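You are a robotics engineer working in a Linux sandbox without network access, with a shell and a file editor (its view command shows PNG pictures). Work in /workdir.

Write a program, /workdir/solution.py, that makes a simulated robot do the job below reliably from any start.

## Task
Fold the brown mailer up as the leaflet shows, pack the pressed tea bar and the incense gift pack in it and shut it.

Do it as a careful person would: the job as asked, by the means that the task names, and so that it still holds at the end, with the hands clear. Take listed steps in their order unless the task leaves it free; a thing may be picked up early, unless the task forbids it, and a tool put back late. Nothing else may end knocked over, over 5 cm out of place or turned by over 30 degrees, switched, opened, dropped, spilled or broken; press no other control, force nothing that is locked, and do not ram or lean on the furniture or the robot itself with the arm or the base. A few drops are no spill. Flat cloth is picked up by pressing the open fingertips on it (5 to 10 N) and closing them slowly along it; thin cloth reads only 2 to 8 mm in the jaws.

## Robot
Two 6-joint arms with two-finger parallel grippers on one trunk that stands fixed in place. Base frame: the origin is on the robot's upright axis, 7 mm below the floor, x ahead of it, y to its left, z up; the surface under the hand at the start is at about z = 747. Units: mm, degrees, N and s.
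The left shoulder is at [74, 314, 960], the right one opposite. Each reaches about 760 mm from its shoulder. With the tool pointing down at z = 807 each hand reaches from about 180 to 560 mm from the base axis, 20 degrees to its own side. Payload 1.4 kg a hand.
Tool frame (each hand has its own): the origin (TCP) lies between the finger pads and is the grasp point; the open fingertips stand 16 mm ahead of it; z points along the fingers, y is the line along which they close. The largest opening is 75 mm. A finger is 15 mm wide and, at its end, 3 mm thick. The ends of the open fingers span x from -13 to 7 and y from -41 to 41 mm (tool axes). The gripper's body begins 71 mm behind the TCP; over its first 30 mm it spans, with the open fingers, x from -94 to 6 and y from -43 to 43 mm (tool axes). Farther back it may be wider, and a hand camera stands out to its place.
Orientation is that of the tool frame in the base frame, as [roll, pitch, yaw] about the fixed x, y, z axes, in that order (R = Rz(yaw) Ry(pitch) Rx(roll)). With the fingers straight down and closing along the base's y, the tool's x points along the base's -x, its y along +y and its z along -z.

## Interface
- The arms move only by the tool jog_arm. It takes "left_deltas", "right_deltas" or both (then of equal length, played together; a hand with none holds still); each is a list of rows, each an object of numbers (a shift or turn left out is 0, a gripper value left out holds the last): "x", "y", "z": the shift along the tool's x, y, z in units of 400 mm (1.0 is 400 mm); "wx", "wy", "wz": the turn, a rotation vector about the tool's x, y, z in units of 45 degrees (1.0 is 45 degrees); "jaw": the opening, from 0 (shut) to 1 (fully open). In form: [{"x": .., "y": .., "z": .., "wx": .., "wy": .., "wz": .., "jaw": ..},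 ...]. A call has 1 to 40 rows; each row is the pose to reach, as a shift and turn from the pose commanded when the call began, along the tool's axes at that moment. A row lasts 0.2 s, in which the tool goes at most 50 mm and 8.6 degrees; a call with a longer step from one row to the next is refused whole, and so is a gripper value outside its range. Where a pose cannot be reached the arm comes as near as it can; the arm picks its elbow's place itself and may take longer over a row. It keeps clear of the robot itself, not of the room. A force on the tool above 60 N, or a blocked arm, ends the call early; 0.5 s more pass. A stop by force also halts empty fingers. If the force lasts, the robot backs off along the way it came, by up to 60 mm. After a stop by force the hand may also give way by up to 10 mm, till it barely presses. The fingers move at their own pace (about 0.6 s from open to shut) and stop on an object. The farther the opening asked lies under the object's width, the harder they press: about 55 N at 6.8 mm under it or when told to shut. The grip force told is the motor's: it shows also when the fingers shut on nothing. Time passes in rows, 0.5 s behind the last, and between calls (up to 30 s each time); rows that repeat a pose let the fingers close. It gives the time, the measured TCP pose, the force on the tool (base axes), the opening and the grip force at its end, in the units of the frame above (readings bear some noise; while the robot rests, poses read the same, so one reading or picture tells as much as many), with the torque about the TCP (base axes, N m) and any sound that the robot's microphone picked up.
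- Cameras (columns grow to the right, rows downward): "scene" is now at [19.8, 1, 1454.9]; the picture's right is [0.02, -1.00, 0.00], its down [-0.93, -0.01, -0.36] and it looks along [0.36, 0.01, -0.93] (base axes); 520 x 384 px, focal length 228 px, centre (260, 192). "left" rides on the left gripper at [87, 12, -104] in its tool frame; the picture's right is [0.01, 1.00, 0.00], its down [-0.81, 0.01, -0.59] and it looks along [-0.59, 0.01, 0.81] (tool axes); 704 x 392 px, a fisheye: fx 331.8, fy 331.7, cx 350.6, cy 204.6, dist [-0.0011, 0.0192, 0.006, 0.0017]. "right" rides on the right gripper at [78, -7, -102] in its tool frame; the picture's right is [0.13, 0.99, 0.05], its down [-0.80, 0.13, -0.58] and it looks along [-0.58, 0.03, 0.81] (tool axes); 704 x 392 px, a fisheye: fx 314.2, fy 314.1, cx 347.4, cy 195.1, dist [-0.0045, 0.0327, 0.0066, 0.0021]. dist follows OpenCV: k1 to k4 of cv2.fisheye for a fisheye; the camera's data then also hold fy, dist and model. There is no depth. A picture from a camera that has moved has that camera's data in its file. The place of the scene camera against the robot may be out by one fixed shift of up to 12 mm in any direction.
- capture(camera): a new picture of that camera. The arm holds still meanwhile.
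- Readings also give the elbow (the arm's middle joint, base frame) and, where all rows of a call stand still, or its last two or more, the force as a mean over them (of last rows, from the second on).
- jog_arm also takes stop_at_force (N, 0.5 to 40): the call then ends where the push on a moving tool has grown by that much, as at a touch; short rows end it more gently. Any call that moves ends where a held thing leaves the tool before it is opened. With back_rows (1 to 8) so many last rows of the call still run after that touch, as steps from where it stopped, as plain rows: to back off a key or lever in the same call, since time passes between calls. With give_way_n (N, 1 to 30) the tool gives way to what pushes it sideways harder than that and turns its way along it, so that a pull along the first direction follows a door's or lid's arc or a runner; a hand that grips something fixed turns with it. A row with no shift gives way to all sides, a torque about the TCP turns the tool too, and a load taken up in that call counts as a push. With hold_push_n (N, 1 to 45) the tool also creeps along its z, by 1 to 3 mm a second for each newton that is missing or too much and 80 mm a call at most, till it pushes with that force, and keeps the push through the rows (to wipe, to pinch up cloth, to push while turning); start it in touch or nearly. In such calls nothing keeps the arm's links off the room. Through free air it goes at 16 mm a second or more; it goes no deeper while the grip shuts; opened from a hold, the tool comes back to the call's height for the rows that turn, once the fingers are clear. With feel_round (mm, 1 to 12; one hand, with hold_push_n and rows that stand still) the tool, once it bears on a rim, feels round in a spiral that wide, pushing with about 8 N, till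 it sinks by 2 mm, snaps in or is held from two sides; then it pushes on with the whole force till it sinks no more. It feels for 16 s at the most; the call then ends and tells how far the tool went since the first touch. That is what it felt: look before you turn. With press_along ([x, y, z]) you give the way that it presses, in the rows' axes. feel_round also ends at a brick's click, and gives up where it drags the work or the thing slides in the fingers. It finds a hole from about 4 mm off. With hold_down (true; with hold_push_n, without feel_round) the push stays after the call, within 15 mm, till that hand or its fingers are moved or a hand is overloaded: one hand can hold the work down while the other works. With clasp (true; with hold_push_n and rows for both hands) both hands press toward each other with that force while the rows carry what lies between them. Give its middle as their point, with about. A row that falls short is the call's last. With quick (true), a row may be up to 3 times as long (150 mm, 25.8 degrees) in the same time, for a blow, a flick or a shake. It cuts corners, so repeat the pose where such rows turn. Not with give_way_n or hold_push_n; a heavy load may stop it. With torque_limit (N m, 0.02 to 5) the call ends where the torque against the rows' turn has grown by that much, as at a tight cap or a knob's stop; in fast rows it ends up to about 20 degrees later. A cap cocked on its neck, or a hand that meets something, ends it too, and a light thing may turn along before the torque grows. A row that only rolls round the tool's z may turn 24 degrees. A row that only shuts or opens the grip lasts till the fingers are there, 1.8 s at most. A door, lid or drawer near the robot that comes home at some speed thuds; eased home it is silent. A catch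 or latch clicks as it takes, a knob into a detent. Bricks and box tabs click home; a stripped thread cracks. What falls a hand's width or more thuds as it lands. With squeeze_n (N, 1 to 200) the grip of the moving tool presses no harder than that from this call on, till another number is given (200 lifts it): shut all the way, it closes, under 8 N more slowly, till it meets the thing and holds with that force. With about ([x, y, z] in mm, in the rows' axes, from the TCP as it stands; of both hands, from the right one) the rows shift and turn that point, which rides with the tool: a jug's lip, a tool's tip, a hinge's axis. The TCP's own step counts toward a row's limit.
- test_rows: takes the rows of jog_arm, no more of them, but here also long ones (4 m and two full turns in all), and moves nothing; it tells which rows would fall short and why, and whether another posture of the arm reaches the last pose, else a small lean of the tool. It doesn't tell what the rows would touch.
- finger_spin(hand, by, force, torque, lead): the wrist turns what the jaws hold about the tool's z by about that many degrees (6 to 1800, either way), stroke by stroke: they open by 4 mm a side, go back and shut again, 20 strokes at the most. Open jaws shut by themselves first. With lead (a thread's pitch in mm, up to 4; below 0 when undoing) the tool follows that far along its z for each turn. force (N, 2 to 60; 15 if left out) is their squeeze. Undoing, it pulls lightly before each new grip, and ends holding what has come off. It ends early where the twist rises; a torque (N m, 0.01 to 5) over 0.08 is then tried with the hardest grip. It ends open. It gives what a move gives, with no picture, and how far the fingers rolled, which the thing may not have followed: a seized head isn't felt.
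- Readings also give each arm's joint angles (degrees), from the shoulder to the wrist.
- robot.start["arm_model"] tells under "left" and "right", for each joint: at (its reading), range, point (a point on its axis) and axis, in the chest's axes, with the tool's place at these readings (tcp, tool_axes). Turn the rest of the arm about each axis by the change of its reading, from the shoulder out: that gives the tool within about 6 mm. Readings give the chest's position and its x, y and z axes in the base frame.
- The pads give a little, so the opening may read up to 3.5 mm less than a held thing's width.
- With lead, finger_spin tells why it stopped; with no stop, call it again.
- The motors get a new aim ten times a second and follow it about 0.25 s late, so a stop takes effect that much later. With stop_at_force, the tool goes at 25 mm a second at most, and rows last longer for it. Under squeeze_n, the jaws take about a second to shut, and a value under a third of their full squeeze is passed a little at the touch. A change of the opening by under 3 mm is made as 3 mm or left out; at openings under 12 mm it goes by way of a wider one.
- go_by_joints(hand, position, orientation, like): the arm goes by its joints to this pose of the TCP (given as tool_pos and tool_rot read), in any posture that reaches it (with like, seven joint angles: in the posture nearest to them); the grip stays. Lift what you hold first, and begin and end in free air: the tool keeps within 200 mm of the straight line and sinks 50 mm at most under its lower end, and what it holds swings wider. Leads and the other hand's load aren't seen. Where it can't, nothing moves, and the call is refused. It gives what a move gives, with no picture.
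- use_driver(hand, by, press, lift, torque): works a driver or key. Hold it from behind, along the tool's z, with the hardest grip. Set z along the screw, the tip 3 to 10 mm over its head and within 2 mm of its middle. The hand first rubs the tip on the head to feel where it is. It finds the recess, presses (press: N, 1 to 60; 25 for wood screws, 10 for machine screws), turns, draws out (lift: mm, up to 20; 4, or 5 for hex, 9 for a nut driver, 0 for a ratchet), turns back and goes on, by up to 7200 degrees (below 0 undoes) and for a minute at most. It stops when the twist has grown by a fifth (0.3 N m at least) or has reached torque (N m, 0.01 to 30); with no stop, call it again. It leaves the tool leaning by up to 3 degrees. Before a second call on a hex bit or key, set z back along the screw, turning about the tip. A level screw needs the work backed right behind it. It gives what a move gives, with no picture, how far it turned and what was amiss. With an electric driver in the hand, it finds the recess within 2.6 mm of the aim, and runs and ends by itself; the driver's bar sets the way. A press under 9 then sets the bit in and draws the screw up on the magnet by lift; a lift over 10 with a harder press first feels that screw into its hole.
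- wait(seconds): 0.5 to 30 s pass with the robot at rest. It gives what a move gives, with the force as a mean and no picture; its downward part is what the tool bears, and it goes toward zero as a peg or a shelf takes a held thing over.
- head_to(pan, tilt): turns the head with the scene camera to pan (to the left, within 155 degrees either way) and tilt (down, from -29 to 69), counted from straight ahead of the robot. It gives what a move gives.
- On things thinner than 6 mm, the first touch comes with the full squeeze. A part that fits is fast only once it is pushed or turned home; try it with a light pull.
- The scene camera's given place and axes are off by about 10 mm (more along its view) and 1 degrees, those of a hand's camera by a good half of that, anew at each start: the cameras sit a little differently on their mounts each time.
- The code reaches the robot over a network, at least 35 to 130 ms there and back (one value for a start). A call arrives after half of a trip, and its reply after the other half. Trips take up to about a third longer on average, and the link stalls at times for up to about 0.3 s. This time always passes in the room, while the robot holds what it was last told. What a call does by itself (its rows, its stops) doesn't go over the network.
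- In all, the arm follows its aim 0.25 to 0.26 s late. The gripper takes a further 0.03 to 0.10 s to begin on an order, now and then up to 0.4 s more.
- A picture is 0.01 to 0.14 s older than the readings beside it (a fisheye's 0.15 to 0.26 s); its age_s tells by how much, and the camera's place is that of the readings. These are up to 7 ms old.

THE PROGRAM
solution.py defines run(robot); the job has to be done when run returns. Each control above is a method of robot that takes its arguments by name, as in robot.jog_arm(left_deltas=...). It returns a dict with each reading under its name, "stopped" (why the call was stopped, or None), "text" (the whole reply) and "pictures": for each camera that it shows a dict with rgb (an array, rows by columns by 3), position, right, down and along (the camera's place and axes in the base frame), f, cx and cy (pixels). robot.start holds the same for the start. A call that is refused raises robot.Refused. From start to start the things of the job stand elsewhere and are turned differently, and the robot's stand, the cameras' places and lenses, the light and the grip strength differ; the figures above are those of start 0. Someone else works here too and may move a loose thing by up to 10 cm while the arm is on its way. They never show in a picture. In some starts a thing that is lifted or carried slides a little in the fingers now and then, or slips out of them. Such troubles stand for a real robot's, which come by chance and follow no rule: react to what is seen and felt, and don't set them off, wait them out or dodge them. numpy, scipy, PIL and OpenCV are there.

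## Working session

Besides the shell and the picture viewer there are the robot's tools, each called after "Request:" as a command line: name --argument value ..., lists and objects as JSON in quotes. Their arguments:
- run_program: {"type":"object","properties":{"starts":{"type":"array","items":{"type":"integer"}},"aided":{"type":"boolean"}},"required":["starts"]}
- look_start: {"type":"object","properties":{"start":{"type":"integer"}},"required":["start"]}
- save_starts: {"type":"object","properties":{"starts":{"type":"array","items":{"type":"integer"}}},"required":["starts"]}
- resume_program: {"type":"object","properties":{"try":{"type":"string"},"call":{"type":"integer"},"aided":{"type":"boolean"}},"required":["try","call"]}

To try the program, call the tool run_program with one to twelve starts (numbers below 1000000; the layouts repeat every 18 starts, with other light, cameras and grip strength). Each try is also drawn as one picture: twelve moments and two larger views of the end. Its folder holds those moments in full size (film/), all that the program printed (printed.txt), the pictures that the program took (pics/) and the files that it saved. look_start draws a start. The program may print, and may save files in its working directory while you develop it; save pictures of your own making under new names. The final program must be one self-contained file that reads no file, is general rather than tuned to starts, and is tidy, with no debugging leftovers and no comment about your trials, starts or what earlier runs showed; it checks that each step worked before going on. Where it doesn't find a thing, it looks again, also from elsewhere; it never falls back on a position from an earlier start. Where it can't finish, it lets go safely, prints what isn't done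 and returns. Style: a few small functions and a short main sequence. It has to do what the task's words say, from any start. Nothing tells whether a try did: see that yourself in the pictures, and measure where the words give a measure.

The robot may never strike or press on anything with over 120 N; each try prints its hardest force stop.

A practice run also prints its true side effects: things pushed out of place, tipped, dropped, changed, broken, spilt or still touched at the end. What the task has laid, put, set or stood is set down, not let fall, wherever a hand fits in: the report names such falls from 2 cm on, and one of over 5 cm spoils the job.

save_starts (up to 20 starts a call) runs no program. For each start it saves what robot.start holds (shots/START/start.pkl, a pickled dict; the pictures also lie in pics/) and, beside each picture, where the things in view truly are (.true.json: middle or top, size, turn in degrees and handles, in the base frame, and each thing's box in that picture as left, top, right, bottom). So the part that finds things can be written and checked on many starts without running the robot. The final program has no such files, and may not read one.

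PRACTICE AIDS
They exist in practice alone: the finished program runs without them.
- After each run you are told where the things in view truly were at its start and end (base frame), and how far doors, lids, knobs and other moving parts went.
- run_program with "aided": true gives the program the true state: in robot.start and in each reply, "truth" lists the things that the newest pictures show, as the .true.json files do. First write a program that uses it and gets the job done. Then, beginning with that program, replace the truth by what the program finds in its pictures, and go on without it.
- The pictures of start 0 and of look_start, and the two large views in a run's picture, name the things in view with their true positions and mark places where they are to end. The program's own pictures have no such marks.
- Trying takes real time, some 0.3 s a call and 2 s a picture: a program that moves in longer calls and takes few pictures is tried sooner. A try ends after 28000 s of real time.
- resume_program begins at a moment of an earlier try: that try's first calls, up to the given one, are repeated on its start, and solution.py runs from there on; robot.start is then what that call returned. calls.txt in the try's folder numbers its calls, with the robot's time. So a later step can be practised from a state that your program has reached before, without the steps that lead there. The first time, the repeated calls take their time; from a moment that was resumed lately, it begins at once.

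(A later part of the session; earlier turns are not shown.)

```bash
cd /workdir && sed -n '1,/^class Table/p' src/4_vision.py
```

```text
# ---------------------------------------------------------------- pictures

# The outline of a finger as its camera sees it, from the middle of its tip's inner edge.
FINGER = vec((-55.9, 2.1, -60), (-6.3, -0.5, -2), (5.8, 0, -0.3), (7, 2.5, -0.8),
             (7.8, 6.8, -29.2), (9.1, 23.2, -71.8))
TEA, INCENSE = 'pressed tea bar', 'incense gift pack'
THICK = 17.0  # of either carton
CELL = 4  # mm to a cell of the maps of the table
GROUND = np.dstack(np.meshgrid(np.arange(-200, 1040, CELL), np.arange(-900, 900, CELL)))


def sample(image, pixels):
    """The image's values at an array of (column, row)."""
    pixels = np.atleast_2d(pixels).astype(np.float32)
    grid = pixels.reshape(len(pixels), -1, 2)
    values = cv2.remap(image, grid, None, cv2.INTER_CUBIC, borderMode=cv2.BORDER_REPLICATE)
    return values.reshape(pixels.shape[:-1] + image.shape[2:])


def block(*spans):
    return vec(*itertools.product(*spans))


def filled(shape, outline):
    """The mask that the mailer's panels cover, from the pixels of their rim points."""
    mask = np.zeros(shape, np.uint8)
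    for panel in np.split(np.round(4 * outline).astype(np.int32), np.flatnonzero(np.diff(RIM_PANEL)) + 1):
        cv2.fillPoly(mask, [panel], 1, shift=2)
    return mask


def patches(mask):
    return cv2.findContours(mask, cv2.RETR_EXTERNAL, cv2.CHAIN_APPROX_NONE)[0]


def distance_to(mask):
    return CELL * cv2.distanceTransform((mask == 0).astype(np.uint8), cv2.DIST_L2, 0).clip(0, 999)


def at_place(ground_map, points):
    """What a map of the table holds under points."""
    return sample(ground_map, (points[..., :2] - GROUND[0, 0]) / CELL)


def hand_parts(pose):
    """The fingers, body and camera of a hand, each as the corners of a convex piece."""
    finger = np.r_[block((-7, 7), (0, 3), (0,)), block((-70, 9), (0, 26), (-72, -84))]
    parts = [(finger + Y * pose.gap / 2) * (1, side, 1) for side in (1, -1)]
    parts += [block((-94, 9), (-45, 45), (-78, -125)), block((-78, -10), (-34, 34), (-125, -225))]
    parts += [block((0, 105), (-22, 22), (-105, -150))]
    return [pose.p + part @ pose.R.T for part in parts]


def arm_parts(arm, pose):
    """The upper arm, the forearm, the wrist and the motor that stands out from the wrist."""
    joints, spindles, _, _ = arm.chain(arm.solve(pose))
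    motor = [joints[4] + arm.side * spindles[4] * out for out in (55, 85)]
    forearm = [*joints[2:4], joints[2] + 60 * np.cross(unit(joints[3] - joints[2]), spindles[2])]
    ball = unit(block(*[(-1, 0, 1)] * 3))
    return [np.vstack([point + size * ball for point in points])
            for points, size in ((joints[1:3], 42), (forearm, 42), (joints[3:5], 33), (motor, 33))]


class View:
    """A picture, with the best knowledge of where it was taken from."""

    def __init__(self, picture):
        self.lens = {key: value for key, value in picture.items() if key != 'rgb'}
        self.eye = vec(*picture['position'])
        self.axes = np.c_[picture['right'], picture['down'], picture['along']]
        self.rgb = cv2.GaussianBlur(picture['rgb'].astype(np.float32), (0, 0), 0.7) + 6
        red, green, blue = cv2.split(np.log(self.rgb))
        self.warmth = red - blue
        self.tint = {TEA: green - np.maximum(red, blue), INCENSE: np.minimum(red, blue) - green}
        self.hidden = (self.rgb.max(2) < 14).astype(np.uint8)
        self.hidden[[0, -1]] = self.hidden[:, [0, -1]] = 1
        self.on_table = np.ones_like(self.hidden)
        self.pivot, self.doubt, self.tones = self.eye, np.zeros(6), None

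    def project(self, points):
        lens, local = self.lens, (points - self.eye) @ self.axes
        off = norm(local[..., :2]) + 1e-9
        angle = np.arctan2(off, local[..., 2])
        if 'dist' in lens:
            angle = np.minimum(angle, 1.8)
            radius = angle * np.polyval([*lens['dist'][::-1], 1], angle ** 2)
        else:
            radius = np.tan(np.minimum(angle, 1.5))
        focal = vec(lens['f'], lens.get('fy', lens['f']))
        return local[..., :2] * (radius / off)[..., None] * focal + (lens['cx'], lens['cy'])

    def across(self, points, ways, outward):
        """Edges in the picture: their pixels, their normals, and pixels per mm outward."""
        pixels = self.project(points)
        normals = unit(self.project(points + 0.1 * ways) - pixels)[:, ::-1] * (1, -1)
        scale = dot(normals, self.project(points + 0.1 * outward) - pixels) / 0.1
        return pixels, normals * np.sign(scale)[:, None], abs(scale)

    def hide(self, corners):
        """Mark what a convex piece of the robot covers."""
        points = (corners[:, None] + corners[None]).reshape(-1, 3) / 2
        points = points[unit(points - self.eye) @ self.axes[:, 2] > 0]
        if len(points) > 2:
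            cv2.fillConvexPoly(self.hidden, cv2.convexHull(self.project(points).astype(np.int32)), 1)

    def shows(self, pixels, margin=4):
        grown = cv2.dilate(self.hidden, np.ones((2 * margin + 1,) * 2))
        return sample(grown.astype(np.float32), pixels) < 0.5

    def from_above(self, image, height, grid=GROUND):
        """The image laid out on a level plane, and which of that the view shows."""
        pixels = self.project(np.dstack([grid, np.full(grid.shape[:2], height)]))
        return sample(image, pixels), self.shows(pixels, 1)

    def shadow(self, points, height):
        """Where the rays through points meet a level plane."""
        rays = points - self.eye
        return self.eye[:2] + rays[:, :2] * (height - self.eye[2]) / rays[:, 2:]

    def nudge(self, change):
        turn = rot(change[3:])
        self.eye = self.pivot + change[:3] + turn @ (self.eye - self.pivot)
        self.axes, self.pivot = turn @ self.axes, self.pivot + change[:3]

    def tones_around(self, place):
        """The warmth of the table and that of the card."""
        around = self.project(place + block(range(-260, 261, 10), range(-260, 261, 10), (0,)))
        seen = sample(self.warmth, around[self.shows(around, 8)].reshape(-1, 2).tolist() + [(0, 0)])
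        cold, warm = np.percentile(seen, (5, 97))
        for _ in range(3):
            middle = (cold + warm) / 2
            cold, warm = np.median(seen[seen <= middle]), np.percentile(seen[seen >= middle], 70)
        return cold, warm

    def learn_colours(self, mailer):
        """Scale the picture's warmth so that the table reads 0 and the card 1."""
        cold, warm = self.tones = self.tones or self.tones_around(mailer.origin)
        self.card = ((self.warmth - cold) / max(warm - cold, 0.5)).astype(np.float32)
        self.card[np.maximum(*self.tint.values()) > 0.14] = 0.6
        self.vote = (4 * (self.card - 0.6)).clip(-1, np.float32(0.7) * self.on_table) * (self.hidden == 0)


def match_rims(view, mailer, rims, reach):
    """Find the card's outline against the table near where the model has it.

    Gives the numbers of the rim points found, their outward directions, the pixels per mm
    that way, and by how many pixels each has to move outward.
    """
    points, ways, normals, _ = rims
    rays = unit(points - view.eye)
    outward = unit(np.cross(ways, rays))
    outward *= np.sign(dot(outward, np.cross(ways, normals)))[:, None]
    points = points + normals * BOARD / 2 * np.sign(dot(normals, outward))[:, None]
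    pixels, across, scale = view.across(points, ways, outward)
    beyond = points + outward * np.maximum(vec(1, 4)[:, None], vec(1, 3.5)[:, None] / (scale + 0.01))[..., None]
    free = np.isinf(mailer.depth(view.eye, unit(beyond - view.eye))).all(0)
    chosen = np.flatnonzero(free & view.shows(pixels))
    if not len(chosen):
        return chosen, outward[chosen], scale[chosen], scale[chosen]
    offsets = np.arange(-reach - 3, reach + 3.01, 0.25)
    lines = pixels[chosen, None] + across[chosen, None] * offsets[:, None]
    card = sample(view.card, lines)
    brown = sample(view.rgb[..., 0] - np.float32(np.exp(view.tones[0])) * view.rgb[..., 2], lines)
    drop = (brown[:, 8:-16] - brown[:, 16:-8]) * (card[:, :-24] > 0.7) * (abs(card[:, 24:]) < 0.25)
    drop *= view.shows(lines[:, 12:-12], 2) * (1 - 0.5 * abs(offsets[12:-12]) / reach)
    found = drop.max(1) > 4
    chosen = chosen[found]
    return chosen, outward[chosen], scale[chosen], offsets[12:-12][drop[found].argmax(1)]


def fit(mailer, views, doubt, reaches=(20, 14, 9, 6, 4, 3)):
    """Move the model, and each view within its own doubt, until their outlines agree.

    doubt holds how far the origin and the angles may be off. Gives the number of rim points
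    that agree, and the doubt that is left.
    """
    doubts = np.concatenate([doubt] + [view.doubt for view in views])
    moved = np.zeros(len(doubts))
    for view in views:
        view.learn_colours(mailer)
    for reach in reaches:
        rims, rows, misses, widths = mailer.rims(), [], [], []
        for k, view in enumerate(views):
            near = reach if 'dist' in view.lens else max(reach / 3, 1.5)
            chosen, outward, scale, miss = match_rims(view, mailer, rims, near)
            row = np.zeros((len(chosen), len(doubts)))
            row[:, :len(doubt)] = np.einsum('nij,nj->ni', rims[3][chosen], outward)
            lever = np.radians(np.cross(rims[0][chosen] - view.pivot, outward))
            row[:, len(doubt) + 6 * k:][:, :6] = -np.c_[outward, lever]
            rows.append(row * scale[:, None] * doubts)
            misses.append(miss)
            widths.append(np.full(len(miss), near / 4))
        rows, misses, widths = np.vstack(rows), np.concatenate(misses), np.concatenate(widths)
        step = np.zeros(len(doubts))
        for _ in range(8):
            weights = 0.3 / (widths ** 2 + (rows @ step - misses) ** 2)
            system = rows.T @ (rows * weights[:, None]) + np.eye(len(doubts))
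            step = np.linalg.solve(system, rows.T @ (weights * misses) - moved)
        moved += step
        change = step * doubts
        mailer.origin = mailer.origin + change[:3]
        mailer.angle = {name: mailer.angle[name] + by for name, by in zip(NAMES, change[3:])}
        for view, by in zip(views, change[len(doubt):].reshape(-1, 6)):
            view.nudge(by)
    left = np.sqrt(np.diag(np.linalg.inv(system))) * doubts
    return int((abs(rows @ step - misses) < 1.5 * widths).sum()), left[:len(doubt)]


def doubts(place=0.0, yaw=0.0, angles=(), others=0.0, height=0.0):
    return vec(place, place, height, yaw, *(dict(angles).get(name, others) for name in NAMES[1:]))


def search_place(view, mailer, turns):
    """Search the head's picture for the mailer as it is folded. Gives a score and the mailer."""
    half, height, found = 90, mailer.origin[2], []
    view.learn_colours(mailer)
    votes = np.prod(view.from_above(view.vote, height), 0, np.float32)
    places = GROUND[half:-half, half:-half]
    unlikely = np.minimum(norm(places - mailer.origin[:2]) / 400, 0.03)
    for turn in turns:
        other = mailer.folded({'base': wrap(mailer.angle['base'] + turn)})
        shadow = view.shadow(other.outline(), height) - other.origin[:2]
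        inside = filled((2 * half + 1,) * 2, shadow / CELL + half).astype(np.float32)
        ring = cv2.dilate(inside, np.ones((11, 11))) - inside
        shape = (inside / inside.sum() - ring / ring.sum()) / 1.7
        scores = cv2.matchTemplate(votes, shape, cv2.TM_CCORR) - unlikely - min(abs(turn) / 400, 0.02)
        other.origin[:2] = places.reshape(-1, 2)[scores.argmax()]
        found.append((scores.max(), other))
    return max(found, key=lambda each: each[0])


def search_folds(views, mailer, expected):
    """Fold the model so that it covers the card in the views best, favouring what is expected."""
    scales = [(norm(view.eye - mailer.origin) / view.lens['f']) ** 2 for view in views]

    def worth(other):
        outline = other.outline()
        covered = sum(scale * (view.vote * filled(view.vote.shape, view.project(outline))).sum()
                      for view, scale in zip(views, scales))
        return covered - 5 * sum(min(abs(other.angle[name] - angle), 60) for name, angle in expected.items())
    for view in views:
        view.learn_colours(mailer)
    mailer = max((mailer.folded({name: share * angle + (1 - share) * mailer.angle[name]
                                 for name, angle in expected.items()}) for share in np.linspace(0, 1, 7)), key=worth)
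    for name in expected:
        angles = [mailer.angle[name], *range(-7, 141, 7)]
        mailer = max((mailer.folded({name: angle}) for angle in angles), key=worth)
    return mailer


def missing(view, mailer):
    """The area (mm2) in which the view shows the table where the model has card."""
    view.learn_colours(mailer)
    scale = norm(view.eye - mailer.origin) / view.lens['f']
    inside = cv2.erode(filled(view.card.shape, view.project(mailer.outline())), np.ones((1 + 2 * round(6 / scale),) * 2))
    return scale ** 2 * np.sum(inside & (view.card < 0.25) & (view.hidden == 0))


def estimate(views, mailer, expected, turns):
    """The mailer as the head's and the hands' views show it, or None where they don't agree."""
    _, found = max((search_place(views[0], mailer.folded(folds), turns) for folds in ({}, expected)),
                   key=lambda each: each[0])
    expected = {name: mailer.angle[name] for name in ('lid', 'tuck')} | expected
    guesses, results = [mailer], []
    if norm(found.origin - mailer.origin) > 9 or abs(wrap(found.angle['base'] - mailer.angle['base'])) > 3:
        guesses.append(found.folded(mailer.angle | {'base': found.angle['base']}))
    for guess in guesses:
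        for reaches in ((30, 20, 14, 9, 6), (14, 9, 6, 4, 3)):
            guess = search_folds(views, guess, expected)
            count, _ = fit(guess, views, doubts(8, 3, others=4), reaches)
        results.append((count, guess))
    count, best = max(results, key=lambda each: each[0])
    best.quality = count, [round(missing(view, best)) for view in views]  #DEV
    return best if count > 200 and missing(views[0], best) < 2500 else None


@dataclass(frozen=True)
class Good:
    """A small carton: the middle of its underside, and the way and sizes in which it lies."""
    middle: np.ndarray
    way: np.ndarray
    length: float
    width: float


def find_good(view, name, table):
    """Find a carton by its colour; its footprint lies within its shadows on two planes."""
    tint = view.tint[name] * (view.hidden == 0)
    coarse, shown = view.from_above(tint, table + THICK)
    coarse = cv2.GaussianBlur(coarse.clip(0) * shown, (0, 0), 1.5) * (abs(GROUND - (430, 0)) < (330, 750)).all(2)
    if coarse.max() < 0.14:
        return None
    grid = GROUND.reshape(-1, 2)[coarse.argmax()] + np.dstack(np.meshgrid(*[np.arange(-140, 141)] * 2))
    fine, shown = view.from_above(tint, table + THICK, grid)
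    mask = cv2.morphologyEx(((fine > 0.55 * coarse.max()) & shown).astype(np.uint8), cv2.MORPH_OPEN, np.ones((2, 2)))
    labels = cv2.connectedComponents(cv2.dilate(mask, np.ones((11, 11))))[1]
    points = grid[(labels == labels[140, 140]) & (mask > 0)]
    if len(points) < 500:
        return None
    top = cv2.convexHull(points.astype(np.float32))[:, 0]
    bottom = view.shadow(np.c_[top, np.full(len(top), table + THICK)], table).astype(np.float32)
    area, common = cv2.intersectConvexConvex(top, bottom)
    if not 600 < area < 7500:
        return None
    middle, sizes, yaw = cv2.minAreaRect(common)
    return Good(vec(*middle, table), rot((yaw + 90 * (sizes[1] > sizes[0])) * Z) @ X, max(sizes), min(sizes))


def footprint(*mailers):
    """A map of how far each place lies from the card."""
    return distance_to(sum(filled(GROUND.shape[:2], (mailer.outline()[:, :2] - GROUND[0, 0]) / CELL)
                           for mailer in mailers))


class Table:
```

Request:
run_program --starts '[36,37,38,39,40,41,42,43,44,45]' --aided true

```text
start 36: the program ran to its end; ended at 1204 s after 612 calls; force stops 0; side effects: none; picture: runs/070_start36/film.png
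truly, at the start (base frame, mm): brown mailer middle [326.0, 63.0, 749.0], turned -89.0 degrees; pressed tea bar middle [373.0, 350.0, 755.0], turned -83.0 degrees; brown mailer inside top [330.0, 63.0, 750.0], turned -89.0 degrees; incense gift pack middle [337.0, -251.0, 755.0], turned 53.0 degrees; brown mailer right front ear middle [247.0, -58.0, 749.0], turned to -0.0 degrees (shut 90.0, open 0.0); brown mailer right outer wall middle [329.0, -65.0, 749.0], turned to -0.0 degrees (shut 90.0, open 0.0); brown mailer right wall top middle [330.0, -98.0, 749.0], turned to 0.0 degrees (shut 90.0, open 0.0); brown mailer right inner wall middle [331.0, -130.0, 749.0], turned to 0.0 degrees (shut 90.0, open 0.0); brown mailer left outer wall middle [323.0, 191.0, 749.0], turned to -0.0 degrees (shut 90.0, open 0.0); brown mailer left front ear middle [242.0, 180.0, 749.0], turned to -0.0 degrees (shut 90.0, open 0.0); brown mailer left wall top middle [323.0, 224.0, 749.0], turned to 0.0 degrees (shut 90.0, open 0.0); brown mailer left inner wall middle [322.0, 256.0, 749.0], turned to 0.0 degrees (shut 90.0, open 0.0); brown mailer front wall middle [243.0, 61.0, 749.0], turned to 0.0 degrees (shut 90.0, open 0.0); brown mailer left back ear middle [406.0, 183.0, 749.0], turned to 0.0 degrees (shut 90.0, open 0.0); brown mailer right back ear middle [411.0, -54.0, 749.0], turned to 0.0 degrees (shut 90.0, open 0.0); brown mailer back wall middle [410.0, 65.0, 749.0], turned to -0.0 degrees (shut 90.0, open 0.0)
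truly, at the end (base frame, mm): brown mailer middle [392.0, -4.0, 749.0], turned -93.0 degrees; pressed tea bar middle [418.0, -21.0, 758.0], turned -93.0 degrees; brown mailer inside top [396.0, -4.0, 750.0], turned -93.0 degrees; incense gift pack middle [347.0, -204.0, 755.0], turned 87.0 degrees; brown mailer right lid wing middle [441.0, -115.0, 861.0], turned to 0.1 degrees (shut 90.0, open 0.0); brown mailer right wall top middle [387.0, -99.0, 808.0], turned to 89.6 degrees (shut 90.0, open 0.0); brown mailer left lid wing middle [453.0, 101.0, 861.0], turned to 0.4 degrees (shut 90.0, open 0.0); brown mailer left wall top middle [398.0, 91.0, 808.0], turned to 89.9 degrees (shut 90.0, open 0.0); brown mailer right outer wall middle [387.0, -102.0, 778.0], turned to 89.5 degrees (shut 90.0, open 0.0); brown mailer right inner wall middle [387.0, -95.0, 779.0], turned to 89.7 degrees (shut 90.0, open 0.0); brown mailer left outer wall middle [398.0, 94.0, 778.0], turned to 89.5 degrees (shut 90.0, open 0.0); brown mailer left inner wall middle [397.0, 87.0, 779.0], turned to 89.4 degrees (shut 90.0, open 0.0); brown mailer tuck flap middle [444.0, -7.0, 938.0], turned to 7.6 degrees (shut 90.0, open 0.0)
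truly, parts that move: brown mailer right front ear turns from 90 (shut) to 0 (open) degrees: -0 at the start, -6.5 to 149.5 on the way, 89.5 at the end; brown mailer right outer wall turns from 90 (shut) to 0 (open) degrees: -0 at the start, -0 to 93.8 on the way, 89.5 at the end; brown mailer right wall top turns from 90 (shut) to 0 (open) degrees: 0 at the start, 0 to 99.4 on the way, 89.6 at the end; brown mailer right inner wall turns from 90 (shut) to 0 (open) degrees: 0 at the start, 0 to 109.6 on the way, 89.7 at the end; brown mailer left outer wall turns from 90 (shut) to 0 (open) degrees: -0 at the start, -0 to 90.8 on the way, 89.5 at the end; brown mailer left front ear turns from 90 (shut) to 0 (open) degrees: -0 at the start, -6.5 to 152.6 on the way, 89.5 at the end; brown mailer left wall top turns from 90 (shut) to 0 (open) degrees: 0 at the start, 0 to 99.3 on the way, 89.9 at the end; brown mailer left inner wall turns from 90 (shut) to 0 (open) degrees: 0 at the start, 0 to 110.9 on the way, 89.4 at the end
Backing off: the pressed tea bar is not in the hand
Backing off: the incense gift pack is not in the hand
Backing off: the incense gift pack is not held by its middle
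Backing off: the incense gift pack is not held by its middle
Backing off: the incense gift pack is not held by its middle
Backing off: the incense gift pack is not held by its middle
Backing off: the incense gift pack is not held by its middle

start 37: the program ran to its end; ended at 1337 s after 612 calls; force stops 0; side effects: none; picture: runs/070_start37/film.png
truly, at the start (base frame, mm): brown mailer middle [406.0, -38.0, 742.0], turned 14.0 degrees; pressed tea bar middle [395.0, -266.0, 749.0], turned 169.0 degrees; brown mailer inside top [405.0, -34.0, 744.0], turned 14.0 degrees; incense gift pack middle [306.0, 420.0, 750.0], turned -38.0 degrees; brown mailer tuck flap middle [345.0, 198.0, 742.0], turned to -0.0 degrees (shut 90.0, open 0.0); brown mailer lid middle [364.0, 122.0, 742.0], turned to -0.0 degrees (shut 90.0, open 0.0); brown mailer left lid wing middle [259.0, 96.0, 742.0], turned to 0.0 degrees (shut 90.0, open 0.0); brown mailer right lid wing middle [469.0, 150.0, 742.0], turned to 0.0 degrees (shut 90.0, open 0.0); brown mailer back wall middle [385.0, 43.0, 742.0], turned to -0.0 degrees (shut 90.0, open 0.0); brown mailer left wall top middle [250.0, -78.0, 742.0], turned to 0.0 degrees (shut 90.0, open 0.0); brown mailer left outer wall middle [282.0, -70.0, 742.0], turned to -0.0 degrees (shut 90.0, open 0.0); brown mailer left inner wall middle [219.0, -86.0, 742.0], turned to 0.0 degrees (shut 90.0, open 0.0); brown mailer left front ear middle [311.0, -147.0, 742.0], turned to -0.0 degrees (shut 90.0, open 0.0); brown mailer left back ear middle [270.0, 12.0, 742.0], turned to 0.0 degrees (shut 90.0, open 0.0); brown mailer right back ear middle [500.0, 71.0, 742.0], turned to 0.0 degrees (shut 90.0, open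 0.0); brown mailer front wall middle [426.0, -119.0, 742.0], turned to 0.0 degrees (shut 90.0, open 0.0)
truly, at the end (base frame, mm): brown mailer right wall top middle [380.0, -100.0, 801.0], turned to 90.3 degrees (shut 90.0, open 0.0); brown mailer left wall top middle [391.0, 90.0, 801.0], turned to 94.6 degrees (shut 90.0, open 0.0); brown mailer right outer wall middle [379.0, -104.0, 772.0], turned to 89.5 degrees (shut 90.0, open 0.0); brown mailer right inner wall middle [380.0, -96.0, 772.0], turned to 89.0 degrees (shut 90.0, open 0.0); brown mailer right lid wing middle [381.0, -91.0, 777.0], turned to 92.0 degrees (shut 90.0, open 0.0); brown mailer left outer wall middle [391.0, 93.0, 772.0], turned to 89.6 degrees (shut 90.0, open 0.0); brown mailer left inner wall middle [390.0, 87.0, 772.0], turned to 85.8 degrees (shut 90.0, open 0.0); brown mailer left lid wing middle [391.0, 82.0, 777.0], turned to 87.8 degrees (shut 90.0, open 0.0)
truly, parts that move: brown mailer tuck flap turns from 90 (shut) to 0 (open) degrees: -0 at the start, -0 to 116.5 on the way, 88.3 at the end; brown mailer lid turns from 90 (shut) to 0 (open) degrees: -0 at the start, -6.3 to 91.3 on the way, 91.3 at the end; brown mailer left lid wing turns from 90 (shut) to 0 (open) degrees: 0 at the start, 0 to 146.4 on the way, 87.8 at the end; brown mailer right lid wing turns from 90 (shut) to 0 (open) degrees: 0 at the start, 0 to 153.8 on the way, 92 at the end; brown mailer back wall turns from 90 (shut) to 0 (open) degrees: -0 at the start, -0 to 126.9 on the way, 91.2 at the end; brown mailer left wall top turns from 90 (shut) to 0 (open) degrees: 0 at the start, 0 to 99.4 on the way, 94.6 at the end; brown mailer left outer wall turns from 90 (shut) to 0 (open) degrees: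 -0 at the start, -0 to 90.7 on the way, 89.6 at the end; brown mailer left inner wall turns from 90 (shut) to 0 (open) degrees: 0 at the start, 0 to 106.8 on the way, 85.8 at the end

start 38: the program ran to its end; ended at 1378 s after 652 calls; force stops 1, the hardest at 60 N; side effects: none; picture: runs/070_start38/film.png
truly, at the start (base frame, mm): brown mailer middle [444.0, -54.0, 750.0], turned -170.0 degrees; pressed tea bar middle [344.0, 205.0, 757.0], turned -137.0 degrees; brown mailer inside top [444.0, -58.0, 751.0], turned -170.0 degrees; incense gift pack middle [316.0, -364.0, 757.0], turned -124.0 degrees; brown mailer right back ear middle [340.0, -154.0, 750.0], turned to 0.0 degrees (shut 90.0, open 0.0); brown mailer right lid wing middle [364.0, -235.0, 750.0], turned to 0.0 degrees (shut 90.0, open 0.0); brown mailer right front ear middle [313.0, 8.0, 750.0], turned to -0.0 degrees (shut 90.0, open 0.0); brown mailer right outer wall middle [317.0, -75.0, 750.0], turned to -0.0 degrees (shut 90.0, open 0.0); brown mailer back wall middle [458.0, -136.0, 750.0], turned to -0.0 degrees (shut 90.0, open 0.0); brown mailer right wall top middle [285.0, -80.0, 750.0], turned to 0.0 degrees (shut 90.0, open 0.0); brown mailer lid middle [471.0, -217.0, 750.0], turned to -0.0 degrees (shut 90.0, open 0.0); brown mailer front wall middle [430.0, 29.0, 750.0], turned to 0.0 degrees (shut 90.0, open 0.0); brown mailer right inner wall middle [253.0, -86.0, 750.0], turned to 0.0 degrees (shut 90.0, open 0.0); brown mailer tuck flap middle [484.0, -294.0, 750.0], turned to -0.0 degrees (shut 90.0, open 0.0); brown mailer left front ear middle [547.0, 47.0, 750.0], turned to -0.0 degrees (shut 90.0, open 0.0); brown mailer left lid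 wing middle [578.0, -199.0, 750.0], turned to 0.0 degrees (shut 90.0, open 0.0)
truly, at the end (base frame, mm): brown mailer right wall top middle [393.0, -99.0, 809.0], turned to 90.1 degrees (shut 90.0, open 0.0); brown mailer left wall top middle [400.0, 91.0, 809.0], turned to 92.2 degrees (shut 90.0, open 0.0); brown mailer right outer wall middle [393.0, -103.0, 780.0], turned to 89.5 degrees (shut 90.0, open 0.0); brown mailer left outer wall middle [400.0, 94.0, 780.0], turned to 89.5 degrees (shut 90.0, open 0.0); brown mailer right inner wall middle [393.0, -95.0, 780.0], turned to 89.2 degrees (shut 90.0, open 0.0); brown mailer right lid wing middle [394.0, -91.0, 785.0], turned to 89.0 degrees (shut 90.0, open 0.0); brown mailer left inner wall middle [399.0, 87.0, 780.0], turned to 87.1 degrees (shut 90.0, open 0.0)
truly, parts that move: brown mailer right back ear turns from 90 (shut) to 0 (open) degrees: 0 at the start, -0.4 to 142.5 on the way, 89.5 at the end; brown mailer right lid wing turns from 90 (shut) to 0 (open) degrees: 0 at the start, 0 to 149.1 on the way, 89 at the end; brown mailer right front ear turns from 90 (shut) to 0 (open) degrees: -0 at the start, -5.4 to 153.9 on the way, 89.5 at the end; brown mailer right outer wall turns from 90 (shut) to 0 (open) degrees: -0 at the start, -0 to 94.4 on the way, 89.5 at the end; brown mailer back wall turns from 90 (shut) to 0 (open) degrees: -0 at the start, -0.1 to 134.5 on the way, 91.2 at the end; brown mailer right wall top turns from 90 (shut) to 0 (open) degrees: 0 at the start, 0 to 99.5 on the way, 90.1 at the end; brown mailer lid turns from 90 (shut) to 0 (open) degrees: -0 at the start, -5.7 to 91.3 on the way, 91.3 at the end; brown mailer front wall turns from 90 (shut) to 0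 (open) degrees: 0 at the start, 0 to 138.5 on the way, 89.2 at the end
Backing off: stopped in row 23 (right hand): the force on the tool passed its limit at 60 N (the readings are from after the stop); the commanded pose is now the measured one

start 39: the program ran to its end; ended at 1424 s after 636 calls; force stops 0; side effects: none; picture: runs/070_start39/film.png
truly, at the start (base frame, mm): brown mailer middle [305.0, -127.0, 742.0], turned -110.0 degrees; pressed tea bar middle [335.0, -452.0, 749.0], turned -140.0 degrees; brown mailer inside top [309.0, -129.0, 744.0], turned -110.0 degrees; incense gift pack middle [317.0, 190.0, 750.0], turned 128.0 degrees; brown mailer left front ear middle [267.0, 12.0, 742.0], turned to -0.0 degrees (shut 90.0, open 0.0); brown mailer right wall top middle [251.0, -279.0, 742.0], turned to 0.0 degrees (shut 90.0, open 0.0); brown mailer right inner wall middle [240.0, -309.0, 742.0], turned to 0.0 degrees (shut 90.0, open 0.0); brown mailer right outer wall middle [262.0, -248.0, 742.0], turned to -0.0 degrees (shut 90.0, open 0.0); brown mailer right back ear middle [343.0, -267.0, 742.0], turned to 0.0 degrees (shut 90.0, open 0.0); brown mailer left outer wall middle [348.0, -7.0, 742.0], turned to -0.0 degrees (shut 90.0, open 0.0); brown mailer left wall top middle [359.0, 24.0, 742.0], turned to 0.0 degrees (shut 90.0, open 0.0); brown mailer left inner wall middle [370.0, 55.0, 742.0], turned to 0.0 degrees (shut 90.0, open 0.0); brown mailer right front ear middle [188.0, -211.0, 742.0], turned to -0.0 degrees (shut 90.0, open 0.0); brown mailer front wall middle [227.0, -99.0, 742.0], turned to 0.0 degrees (shut 90.0, open 0.0); brown mailer right lid wing middle [425.0, -285.0, 742.0],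 turned to 0.0 degrees (shut 90.0, open 0.0); brown mailer left back ear middle [422.0, -43.0, 742.0], turned to 0.0 degrees (shut 90.0, open 0.0)
truly, at the end (base frame, mm): brown mailer right wall top middle [398.0, -100.0, 801.0], turned to 90.4 degrees (shut 90.0, open 0.0); brown mailer left wall top middle [399.0, 90.0, 801.0], turned to 94.9 degrees (shut 90.0, open 0.0); brown mailer right outer wall middle [398.0, -104.0, 772.0], turned to 89.5 degrees (shut 90.0, open 0.0); brown mailer right inner wall middle [398.0, -96.0, 772.0], turned to 88.9 degrees (shut 90.0, open 0.0); brown mailer right lid wing middle [399.0, -92.0, 777.0], turned to 89.0 degrees (shut 90.0, open 0.0); brown mailer left outer wall middle [399.0, 94.0, 772.0], turned to 89.6 degrees (shut 90.0, open 0.0); brown mailer left inner wall middle [399.0, 87.0, 772.0], turned to 85.3 degrees (shut 90.0, open 0.0); brown mailer left lid wing middle [400.0, 82.0, 777.0], turned to 89.7 degrees (shut 90.0, open 0.0)
truly, parts that move: brown mailer left front ear turns from 90 (shut) to 0 (open) degrees: -0 at the start, -10.6 to 156.4 on the way, 89.5 at the end; brown mailer right wall top turns from 90 (shut) to 0 (open) degrees: 0 at the start, 0 to 94.1 on the way, 90.4 at the end; brown mailer right inner wall turns from 90 (shut) to 0 (open) degrees: 0 at the start, 0 to 109.7 on the way, 88.9 at the end; brown mailer right outer wall turns from 90 (shut) to 0 (open) degrees: -0 at the start, -0 to 92.2 on the way, 89.5 at the end; brown mailer right back ear turns from 90 (shut) to 0 (open) degrees: 0 at the start, -2.8 to 144.4 on the way, 89.5 at the end; brown mailer left outer wall turns from 90 (shut) to 0 (open) degrees: -0 at the start, -0 to 90.5 on the way, 89.6 at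 the end; brown mailer left wall top turns from 90 (shut) to 0 (open) degrees: 0 at the start, 0 to 99.3 on the way, 94.9 at the end; brown mailer left inner wall turns from 90 (shut) to 0 (open) degrees: 0 at the start, 0 to 112.9 on the way, 85.3 at the end

start 40: the program ran to its end; ended at 1563 s after 722 calls; force stops 0; side effects: none; picture: runs/070_start40/film.png
truly, at the start (base frame, mm): brown mailer middle [379.0, 63.0, 745.0], turned -4.0 degrees; pressed tea bar middle [388.0, -111.0, 751.0], turned -11.0 degrees; brown mailer inside top [379.0, 67.0, 746.0], turned -4.0 degrees; incense gift pack middle [397.0, 395.0, 751.0], turned 4.0 degrees; brown mailer left lid wing middle [283.0, 236.0, 745.0], turned to 0.0 degrees (shut 90.0, open 0.0); brown mailer lid middle [391.0, 228.0, 745.0], turned to -0.0 degrees (shut 90.0, open 0.0); brown mailer left back ear middle [267.0, 153.0, 745.0], turned to 0.0 degrees (shut 90.0, open 0.0); brown mailer back wall middle [385.0, 146.0, 745.0], turned to -0.0 degrees (shut 90.0, open 0.0); brown mailer tuck flap middle [396.0, 306.0, 745.0], turned to -0.0 degrees (shut 90.0, open 0.0); brown mailer left outer wall middle [252.0, 72.0, 745.0], turned to -0.0 degrees (shut 90.0, open 0.0); brown mailer right lid wing middle [499.0, 221.0, 745.0], turned to 0.0 degrees (shut 90.0, open 0.0); brown mailer left wall top middle [219.0, 74.0, 745.0], turned to -0.0 degrees (shut 90.0, open 0.0); brown mailer right back ear middle [503.0, 136.0, 745.0], turned to 0.0 degrees (shut 90.0, open 0.0); brown mailer left inner wall middle [187.0, 77.0, 745.0], turned to -0.0 degrees (shut 90.0, open 0.0); brown mailer left front ear middle [255.0, -11.0, 745.0], turned to -0.0 degrees (shut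 90.0, open 0.0); brown mailer front wall middle [373.0, -20.0, 745.0], turned to 0.0 degrees (shut 90.0, open 0.0)
truly, at the end (base frame, mm): brown mailer left wall top middle [400.0, 102.0, 803.0], turned to 94.9 degrees (shut 90.0, open 0.0); brown mailer right wall top middle [403.0, -89.0, 804.0], turned to 92.1 degrees (shut 90.0, open 0.0); brown mailer left outer wall middle [399.0, 105.0, 774.0], turned to 89.6 degrees (shut 90.0, open 0.0); brown mailer left inner wall middle [400.0, 98.0, 774.0], turned to 85.4 degrees (shut 90.0, open 0.0); brown mailer right outer wall middle [403.0, -92.0, 774.0], turned to 89.5 degrees (shut 90.0, open 0.0); brown mailer left lid wing middle [400.0, 94.0, 780.0], turned to 89.6 degrees (shut 90.0, open 0.0); brown mailer right inner wall middle [403.0, -85.0, 774.0], turned to 87.2 degrees (shut 90.0, open 0.0); brown mailer right lid wing middle [403.0, -81.0, 780.0], turned to 89.0 degrees (shut 90.0, open 0.0)
truly, parts that move: brown mailer left lid wing turns from 90 (shut) to 0 (open) degrees: 0 at the start, 0 to 150.1 on the way, 89.6 at the end; brown mailer lid turns from 90 (shut) to 0 (open) degrees: -0 at the start, -5.6 to 91.3 on the way, 91.3 at the end; brown mailer left back ear turns from 90 (shut) to 0 (open) degrees: 0 at the start, 0 to 143.1 on the way, 89.5 at the end; brown mailer back wall turns from 90 (shut) to 0 (open) degrees: -0 at the start, -0.1 to 129.3 on the way, 91.2 at the end; brown mailer tuck flap turns from 90 (shut) to 0 (open) degrees: -0 at the start, -0 to 121.9 on the way, 88.3 at the end; brown mailer left outer wall turns from 90 (shut) to 0 (open) degrees: -0 at the start, -0 to 90.5 on the way, 89.6 at the end; brown mailer right lid wing turns from 90 (shut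) to 0 (open) degrees: 0 at the start, -1.3 to 146.3 on the way, 89 at the end; brown mailer left wall top turns from 90 (shut) to 0 (open) degrees: -0 at the start, -0 to 99.4 on the way, 94.9 at the end
Backing off: the side wall is not rolled in
Backing off: the mailer has moved

start 41: the program ran to its end; ended at 1285 s after 601 calls; force stops 0; side effects: none; picture: runs/070_start41/film.png
truly, at the start (base frame, mm): brown mailer middle [474.0, 10.0, 732.0], turned 140.0 degrees; pressed tea bar middle [391.0, -323.0, 739.0], turned 26.0 degrees; brown mailer inside top [472.0, 6.0, 733.0], turned 140.0 degrees; incense gift pack middle [259.0, 338.0, 739.0], turned 53.0 degrees; brown mailer tuck flap middle [318.0, -178.0, 732.0], turned to -0.0 degrees (shut 90.0, open 0.0); brown mailer lid middle [368.0, -118.0, 732.0], turned to -0.0 degrees (shut 90.0, open 0.0); brown mailer right lid wing middle [285.0, -49.0, 732.0], turned to 0.0 degrees (shut 90.0, open 0.0); brown mailer right inner wall middle [325.0, 133.0, 732.0], turned to 0.0 degrees (shut 90.0, open 0.0); brown mailer left lid wing middle [452.0, -187.0, 732.0], turned to 0.0 degrees (shut 90.0, open 0.0); brown mailer right wall top middle [350.0, 112.0, 732.0], turned to 0.0 degrees (shut 90.0, open 0.0); brown mailer back wall middle [421.0, -55.0, 732.0], turned to -0.0 degrees (shut 90.0, open 0.0); brown mailer right back ear middle [330.0, 22.0, 732.0], turned to 0.0 degrees (shut 90.0, open 0.0); brown mailer right outer wall middle [376.0, 91.0, 732.0], turned to -0.0 degrees (shut 90.0, open 0.0); brown mailer left back ear middle [513.0, -129.0, 732.0], turned to 0.0 degrees (shut 90.0, open 0.0); brown mailer right front ear middle [435.0, 148.0, 732.0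], turned to -0.0 degrees (shut 90.0, open 0.0); brown mailer left outer wall middle [573.0, -72.0, 732.0], turned to -0.0 degrees (shut 90.0, open 0.0)
truly, at the end (base frame, mm): brown mailer left wall top middle [386.0, 99.0, 790.0], turned to 92.2 degrees (shut 90.0, open 0.0); brown mailer right wall top middle [388.0, -91.0, 791.0], turned to 91.0 degrees (shut 90.0, open 0.0); brown mailer left outer wall middle [386.0, 103.0, 761.0], turned to 89.5 degrees (shut 90.0, open 0.0); brown mailer right outer wall middle [388.0, -94.0, 761.0], turned to 89.5 degrees (shut 90.0, open 0.0); brown mailer left inner wall middle [386.0, 96.0, 761.0], turned to 87.4 degrees (shut 90.0, open 0.0); brown mailer right inner wall middle [388.0, -87.0, 762.0], turned to 88.3 degrees (shut 90.0, open 0.0); brown mailer right lid wing middle [389.0, -83.0, 767.0], turned to 89.0 degrees (shut 90.0, open 0.0)
truly, parts that move: brown mailer tuck flap turns from 90 (shut) to 0 (open) degrees: -0 at the start, -0 to 119.7 on the way, 88.3 at the end; brown mailer lid turns from 90 (shut) to 0 (open) degrees: -0 at the start, -5.7 to 91.3 on the way, 91.3 at the end; brown mailer right lid wing turns from 90 (shut) to 0 (open) degrees: 0 at the start, 0 to 149.4 on the way, 89 at the end; brown mailer right inner wall turns from 90 (shut) to 0 (open) degrees: 0 at the start, 0 to 108.8 on the way, 88.3 at the end; brown mailer left lid wing turns from 90 (shut) to 0 (open) degrees: 0 at the start, 0 to 147.5 on the way, 88.7 at the end; brown mailer right wall top turns from 90 (shut) to 0 (open) degrees: 0 at the start, 0 to 99.4 on the way, 91 at the end; brown mailer back wall turns from 90 (shut) to 0 (open) degrees: -0 at the start, -0 to 126 on the way, 91.2 at the end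; brown mailer right back ear turns from 90 (shut) to 0 (open) degrees: 0 at the start, 0 to 143.1 on the way, 89.5 at the end

start 42: the program ran to its end; ended at 1403 s after 642 calls; force stops 0; side effects: none; picture: runs/070_start42/film.png
truly, at the start (base frame, mm): brown mailer middle [414.0, -38.0, 744.0], turned 109.0 degrees; pressed tea bar middle [328.0, -416.0, 751.0], turned 93.0 degrees; brown mailer inside top [411.0, -40.0, 745.0], turned 109.0 degrees; incense gift pack middle [479.0, 216.0, 751.0], turned -154.0 degrees; brown mailer left lid wing middle [293.0, -195.0, 744.0], turned to 0.0 degrees (shut 90.0, open 0.0); brown mailer lid middle [258.0, -92.0, 744.0], turned to -0.0 degrees (shut 90.0, open 0.0); brown mailer left back ear middle [375.0, -177.0, 744.0], turned to 0.0 degrees (shut 90.0, open 0.0); brown mailer tuck flap middle [184.0, -118.0, 744.0], turned to -0.0 degrees (shut 90.0, open 0.0); brown mailer back wall middle [335.0, -66.0, 744.0], turned to -0.0 degrees (shut 90.0, open 0.0); brown mailer left outer wall middle [456.0, -159.0, 744.0], turned to -0.0 degrees (shut 90.0, open 0.0); brown mailer left wall top middle [467.0, -191.0, 744.0], turned to 0.0 degrees (shut 90.0, open 0.0); brown mailer right lid wing middle [222.0, 10.0, 744.0], turned to 0.0 degrees (shut 90.0, open 0.0); brown mailer left inner wall middle [477.0, -221.0, 744.0], turned to 0.0 degrees (shut 90.0, open 0.0); brown mailer right back ear middle [298.0, 47.0, 744.0], turned to 0.0 degrees (shut 90.0, open 0.0); brown mailer right inner wall middle [352.0, 144.0, 744.0], turned to 0.0 degrees (shut 90.0, open 0.0); brown mailer left front ear middle [531.0, -124.0, 744.0], turned to -0.0 degrees (shut 90.0, open 0.0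)
truly, at the end (base frame, mm): brown mailer left wall top middle [366.0, 114.0, 803.0], turned to 89.9 degrees (shut 90.0, open 0.0); brown mailer left outer wall middle [366.0, 117.0, 774.0], turned to 89.5 degrees (shut 90.0, open 0.0); brown mailer left inner wall middle [366.0, 110.0, 774.0], turned to 89.6 degrees (shut 90.0, open 0.0); brown mailer right wall top middle [368.0, -77.0, 803.0], turned to 90.4 degrees (shut 90.0, open 0.0); brown mailer right outer wall middle [368.0, -80.0, 774.0], turned to 89.5 degrees (shut 90.0, open 0.0); brown mailer right inner wall middle [368.0, -73.0, 774.0], turned to 88.9 degrees (shut 90.0, open 0.0); brown mailer right lid wing middle [369.0, -69.0, 779.0], turned to 89.4 degrees (shut 90.0, open 0.0); leaflet middle [637.0, -280.0, 875.0], turned -114.0 degrees; brown mailer lid middle [368.0, 19.0, 801.0], turned to 91.3 degrees (shut 90.0, open 0.0); brown mailer front wall middle [313.0, 18.0, 773.0], turned to 89.2 degrees (shut 90.0, open 0.0)
truly, parts that move: brown mailer left lid wing turns from 90 (shut) to 0 (open) degrees: 0 at the start, 0 to 148.1 on the way, 88.7 at the end; brown mailer lid turns from 90 (shut) to 0 (open) degrees: -0 at the start, -8.1 to 91.3 on the way, 91.3 at the end; brown mailer left back ear turns from 90 (shut) to 0 (open) degrees: 0 at the start, -0.7 to 142.5 on the way, 89.5 at the end; brown mailer tuck flap turns from 90 (shut) to 0 (open) degrees: -0 at the start, -0 to 118.9 on the way, 88.3 at the end; brown mailer back wall turns from 90 (shut) to 0 (open) degrees: -0 at the start, -0 to 134.7 on the way, 91.2 at the end; brown mailer left outer wall turns from 90 (shut) to 0 (open) degrees: -0 at the start, -0 to 90.8 on the way, 89.5 at the end; brown mailer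 left wall top turns from 90 (shut) to 0 (open) degrees: 0 at the start, 0 to 99.6 on the way, 89.9 at the end; brown mailer right lid wing turns from 90 (shut) to 0 (open) degrees: 0 at the start, 0 to 150.2 on the way, 89.4 at the end
Backing off: the incense gift pack is not in the hand
Backing off: stopped in row 40 (right hand): the arm was blocked (hand on something outside); the commanded pose is now the measured one

start 43: the program ran to its end; ended at 1394 s after 670 calls; force stops 0; side effects: none; picture: runs/070_start43/film.png
truly, at the start (base frame, mm): brown mailer middle [358.0, -38.0, 736.0], turned -77.0 degrees; pressed tea bar middle [445.0, -325.0, 742.0], turned -177.0 degrees; brown mailer inside top [362.0, -37.0, 737.0], turned -77.0 degrees; incense gift pack middle [237.0, 241.0, 743.0], turned -143.0 degrees; brown mailer left wall top middle [322.0, 119.0, 736.0], turned to 0.0 degrees (shut 90.0, open 0.0); brown mailer left inner wall middle [315.0, 150.0, 736.0], turned to 0.0 degrees (shut 90.0, open 0.0); brown mailer left outer wall middle [329.0, 87.0, 736.0], turned to -0.0 degrees (shut 90.0, open 0.0); brown mailer left front ear middle [251.0, 59.0, 736.0], turned to -0.0 degrees (shut 90.0, open 0.0); brown mailer left back ear middle [411.0, 96.0, 736.0], turned to 0.0 degrees (shut 90.0, open 0.0); brown mailer front wall middle [277.0, -57.0, 736.0], turned to 0.0 degrees (shut 90.0, open 0.0); brown mailer left lid wing middle [495.0, 104.0, 736.0], turned to 0.0 degrees (shut 90.0, open 0.0); brown mailer back wall middle [439.0, -20.0, 736.0], turned to -0.0 degrees (shut 90.0, open 0.0); brown mailer lid middle [519.0, -1.0, 736.0], turned to -0.0 degrees (shut 90.0, open 0.0); brown mailer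 right front ear middle [304.0, -172.0, 736.0], turned to -0.0 degrees (shut 90.0, open 0.0); brown mailer right outer wall middle [386.0, -163.0, 736.0], turned to -0.0 degrees (shut 90.0, open 0.0); brown mailer right back ear middle [464.0, -136.0, 736.0], turned to 0.0 degrees (shut 90.0, open 0.0)
truly, at the end (base frame, mm): brown mailer right wall top middle [386.0, -101.0, 795.0], turned to 90.9 degrees (shut 90.0, open 0.0); brown mailer left wall top middle [390.0, 89.0, 795.0], turned to 90.5 degrees (shut 90.0, open 0.0); brown mailer right outer wall middle [386.0, -104.0, 766.0], turned to 89.5 degrees (shut 90.0, open 0.0); brown mailer right inner wall middle [386.0, -97.0, 766.0], turned to 88.4 degrees (shut 90.0, open 0.0); brown mailer right lid wing middle [387.0, -93.0, 771.0], turned to 90.0 degrees (shut 90.0, open 0.0); brown mailer left outer wall middle [390.0, 93.0, 766.0], turned to 89.5 degrees (shut 90.0, open 0.0); brown mailer left inner wall middle [390.0, 86.0, 766.0], turned to 89.2 degrees (shut 90.0, open 0.0)
truly, parts that move: brown mailer left wall top turns from 90 (shut) to 0 (open) degrees: 0 at the start, 0 to 99.5 on the way, 90.5 at the end; brown mailer left inner wall turns from 90 (shut) to 0 (open) degrees: 0 at the start, 0 to 111.1 on the way, 89.2 at the end; brown mailer left outer wall turns from 90 (shut) to 0 (open) degrees: -0 at the start, -0 to 90.5 on the way, 89.5 at the end; brown mailer left front ear turns from 90 (shut) to 0 (open) degrees: -0 at the start, -8.9 to 151.2 on the way, 89.5 at the end; brown mailer left back ear turns from 90 (shut) to 0 (open) degrees: 0 at the start, 0 to 139.3 on the way, 89.5 at the end; brown mailer front wall turns from 90 (shut) to 0 (open) degrees: 0 at the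 start, 0 to 140.7 on the way, 89.2 at the end; brown mailer left lid wing turns from 90 (shut) to 0 (open) degrees: 0 at the start, 0 to 148.4 on the way, 88.5 at the end; brown mailer back wall turns from 90 (shut) to 0 (open) degrees: -0 at the start, -0 to 133.5 on the way, 91.2 at the end
Backing off: the incense gift pack is not in the hand

start 44: the program ran to its end; ended at 1399 s after 640 calls; force stops 0; side effects: none; picture: runs/070_start44/film.png
truly, at the start (base frame, mm): brown mailer middle [322.0, -92.0, 735.0], turned -136.0 degrees; pressed tea bar middle [378.0, -376.0, 742.0], turned -60.0 degrees; brown mailer inside top [325.0, -95.0, 737.0], turned -136.0 degrees; incense gift pack middle [276.0, 143.0, 743.0], turned -17.0 degrees; brown mailer front wall middle [264.0, -32.0, 735.0], turned to 0.0 degrees (shut 90.0, open 0.0); brown mailer left front ear middle [350.0, 49.0, 735.0], turned to -0.0 degrees (shut 90.0, open 0.0); brown mailer left outer wall middle [414.0, -3.0, 735.0], turned to -0.0 degrees (shut 90.0, open 0.0); brown mailer right back ear middle [294.0, -234.0, 735.0], turned to 0.0 degrees (shut 90.0, open 0.0); brown mailer left wall top middle [438.0, 20.0, 735.0], turned to 0.0 degrees (shut 90.0, open 0.0); brown mailer right lid wing middle [359.0, -287.0, 735.0], turned to 0.0 degrees (shut 90.0, open 0.0); brown mailer right front ear middle [180.0, -115.0, 735.0], turned to -0.0 degrees (shut 90.0, open 0.0); brown mailer right outer wall middle [230.0, -181.0, 735.0], turned to -0.0 degrees (shut 90.0, open 0.0); brown mailer right wall top middle [207.0, -204.0, 735.0], turned to 0.0 degrees (shut 90.0, open 0.0); brown mailer left inner wall middle [461.0, 42.0, 735.0], turned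 to 0.0 degrees (shut 90.0, open 0.0); brown mailer right inner wall middle [183.0, -226.0, 735.0], turned to 0.0 degrees (shut 90.0, open 0.0); brown mailer back wall middle [380.0, -152.0, 735.0], turned to -0.0 degrees (shut 90.0, open 0.0)
truly, at the end (base frame, mm): brown mailer right wall top middle [385.0, -97.0, 794.0], turned to 89.8 degrees (shut 90.0, open 0.0); brown mailer left wall top middle [388.0, 94.0, 794.0], turned to 93.1 degrees (shut 90.0, open 0.0); brown mailer right outer wall middle [384.0, -100.0, 765.0], turned to 89.5 degrees (shut 90.0, open 0.0); brown mailer left outer wall middle [388.0, 97.0, 765.0], turned to 89.5 degrees (shut 90.0, open 0.0); brown mailer right inner wall middle [385.0, -93.0, 765.0], turned to 89.5 degrees (shut 90.0, open 0.0); brown mailer right lid wing middle [385.0, -89.0, 771.0], turned to 89.0 degrees (shut 90.0, open 0.0); brown mailer left inner wall middle [388.0, 90.0, 765.0], turned to 86.2 degrees (shut 90.0, open 0.0); brown mailer left lid wing middle [389.0, 86.0, 771.0], turned to 89.0 degrees (shut 90.0, open 0.0)
truly, parts that move: brown mailer front wall turns from 90 (shut) to 0 (open) degrees: 0 at the start, 0 to 140.1 on the way, 89.2 at the end; brown mailer left front ear turns from 90 (shut) to 0 (open) degrees: -0 at the start, -8.6 to 151.2 on the way, 89.5 at the end; brown mailer left outer wall turns from 90 (shut) to 0 (open) degrees: -0 at the start, -0 to 91.1 on the way, 89.5 at the end; brown mailer right back ear turns from 90 (shut) to 0 (open) degrees: 0 at the start, -3.7 to 146.5 on the way, 89.5 at the end; brown mailer left wall top turns from 90 (shut) to 0 (open) degrees: 0 at the start, 0 to 99.6 on the way, 93.1 at the end; brown mailer right lid wing turns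 from 90 (shut) to 0 (open) degrees: 0 at the start, 0 to 148.8 on the way, 89 at the end; brown mailer right front ear turns from 90 (shut) to 0 (open) degrees: -0 at the start, -8.6 to 148.4 on the way, 89.5 at the end; brown mailer right outer wall turns from 90 (shut) to 0 (open) degrees: -0 at the start, -0 to 93.8 on the way, 89.5 at the end

start 45: the program ran to its end; ended at 1283 s after 597 calls; force stops 0; side effects: none; picture: runs/070_start45/film.png
truly, at the start (base frame, mm): brown mailer middle [399.0, -64.0, 736.0], turned 174.0 degrees; pressed tea bar middle [393.0, 139.0, 744.0], turned -65.0 degrees; brown mailer inside top [399.0, -68.0, 738.0], turned 174.0 degrees; incense gift pack middle [228.0, -560.0, 744.0], turned 153.0 degrees; brown mailer tuck flap middle [374.0, -306.0, 736.0], turned to -0.0 degrees (shut 90.0, open 0.0); brown mailer right lid wing middle [274.0, -217.0, 736.0], turned to 0.0 degrees (shut 90.0, open 0.0); brown mailer lid middle [382.0, -228.0, 736.0], turned to -0.0 degrees (shut 90.0, open 0.0)
truly, at the end (base frame, mm): brown mailer right wall top middle [392.0, -97.0, 795.0], turned to 91.1 degrees (shut 90.0, open 0.0); brown mailer left wall top middle [391.0, 94.0, 795.0], turned to 94.9 degrees (shut 90.0, open 0.0); brown mailer right outer wall middle [392.0, -100.0, 766.0], turned to 89.5 degrees (shut 90.0, open 0.0); brown mailer right inner wall middle [392.0, -93.0, 766.0], turned to 88.2 degrees (shut 90.0, open 0.0); brown mailer left outer wall middle [391.0, 97.0, 766.0], turned to 89.6 degrees (shut 90.0, open 0.0); brown mailer right lid wing middle [393.0, -89.0, 772.0], turned to 89.0 degrees (shut 90.0, open 0.0); brown mailer left inner wall middle [391.0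, 91.0, 766.0], turned to 85.5 degrees (shut 90.0, open 0.0)
truly, parts that move: brown mailer tuck flap turns from 90 (shut) to 0 (open) degrees: -0 at the start, -0 to 113.5 on the way, 88.3 at the end; brown mailer right lid wing turns from 90 (shut) to 0 (open) degrees: 0 at the start, 0 to 148.7 on the way, 89 at the end; brown mailer lid turns from 90 (shut) to 0 (open) degrees: -0 at the start, -5.5 to 91.3 on the way, 91.3 at the end; brown mailer right back ear turns from 90 (shut) to 0 (open) degrees: 0 at the start, 0 to 140.3 on the way, 89.5 at the end; brown mailer back wall turns from 90 (shut) to 0 (open) degrees: -0 at the start, -0 to 125.6 on the way, 91.2 at the end; brown mailer left lid wing turns from 90 (shut) to 0 (open) degrees: 0 at the start, 0 to 147.3 on the way, 87.9 at the end; brown mailer right outer wall turns from 90 (shut) to 0 (open) degrees: -0 at the start, -0 to 93.4 on the way, 89.5 at the end; brown mailer right wall top turns from 90 (shut) to 0 (open) degrees: -0 at the start, -0 to 97.5 on the way, 91.1 at the end
```

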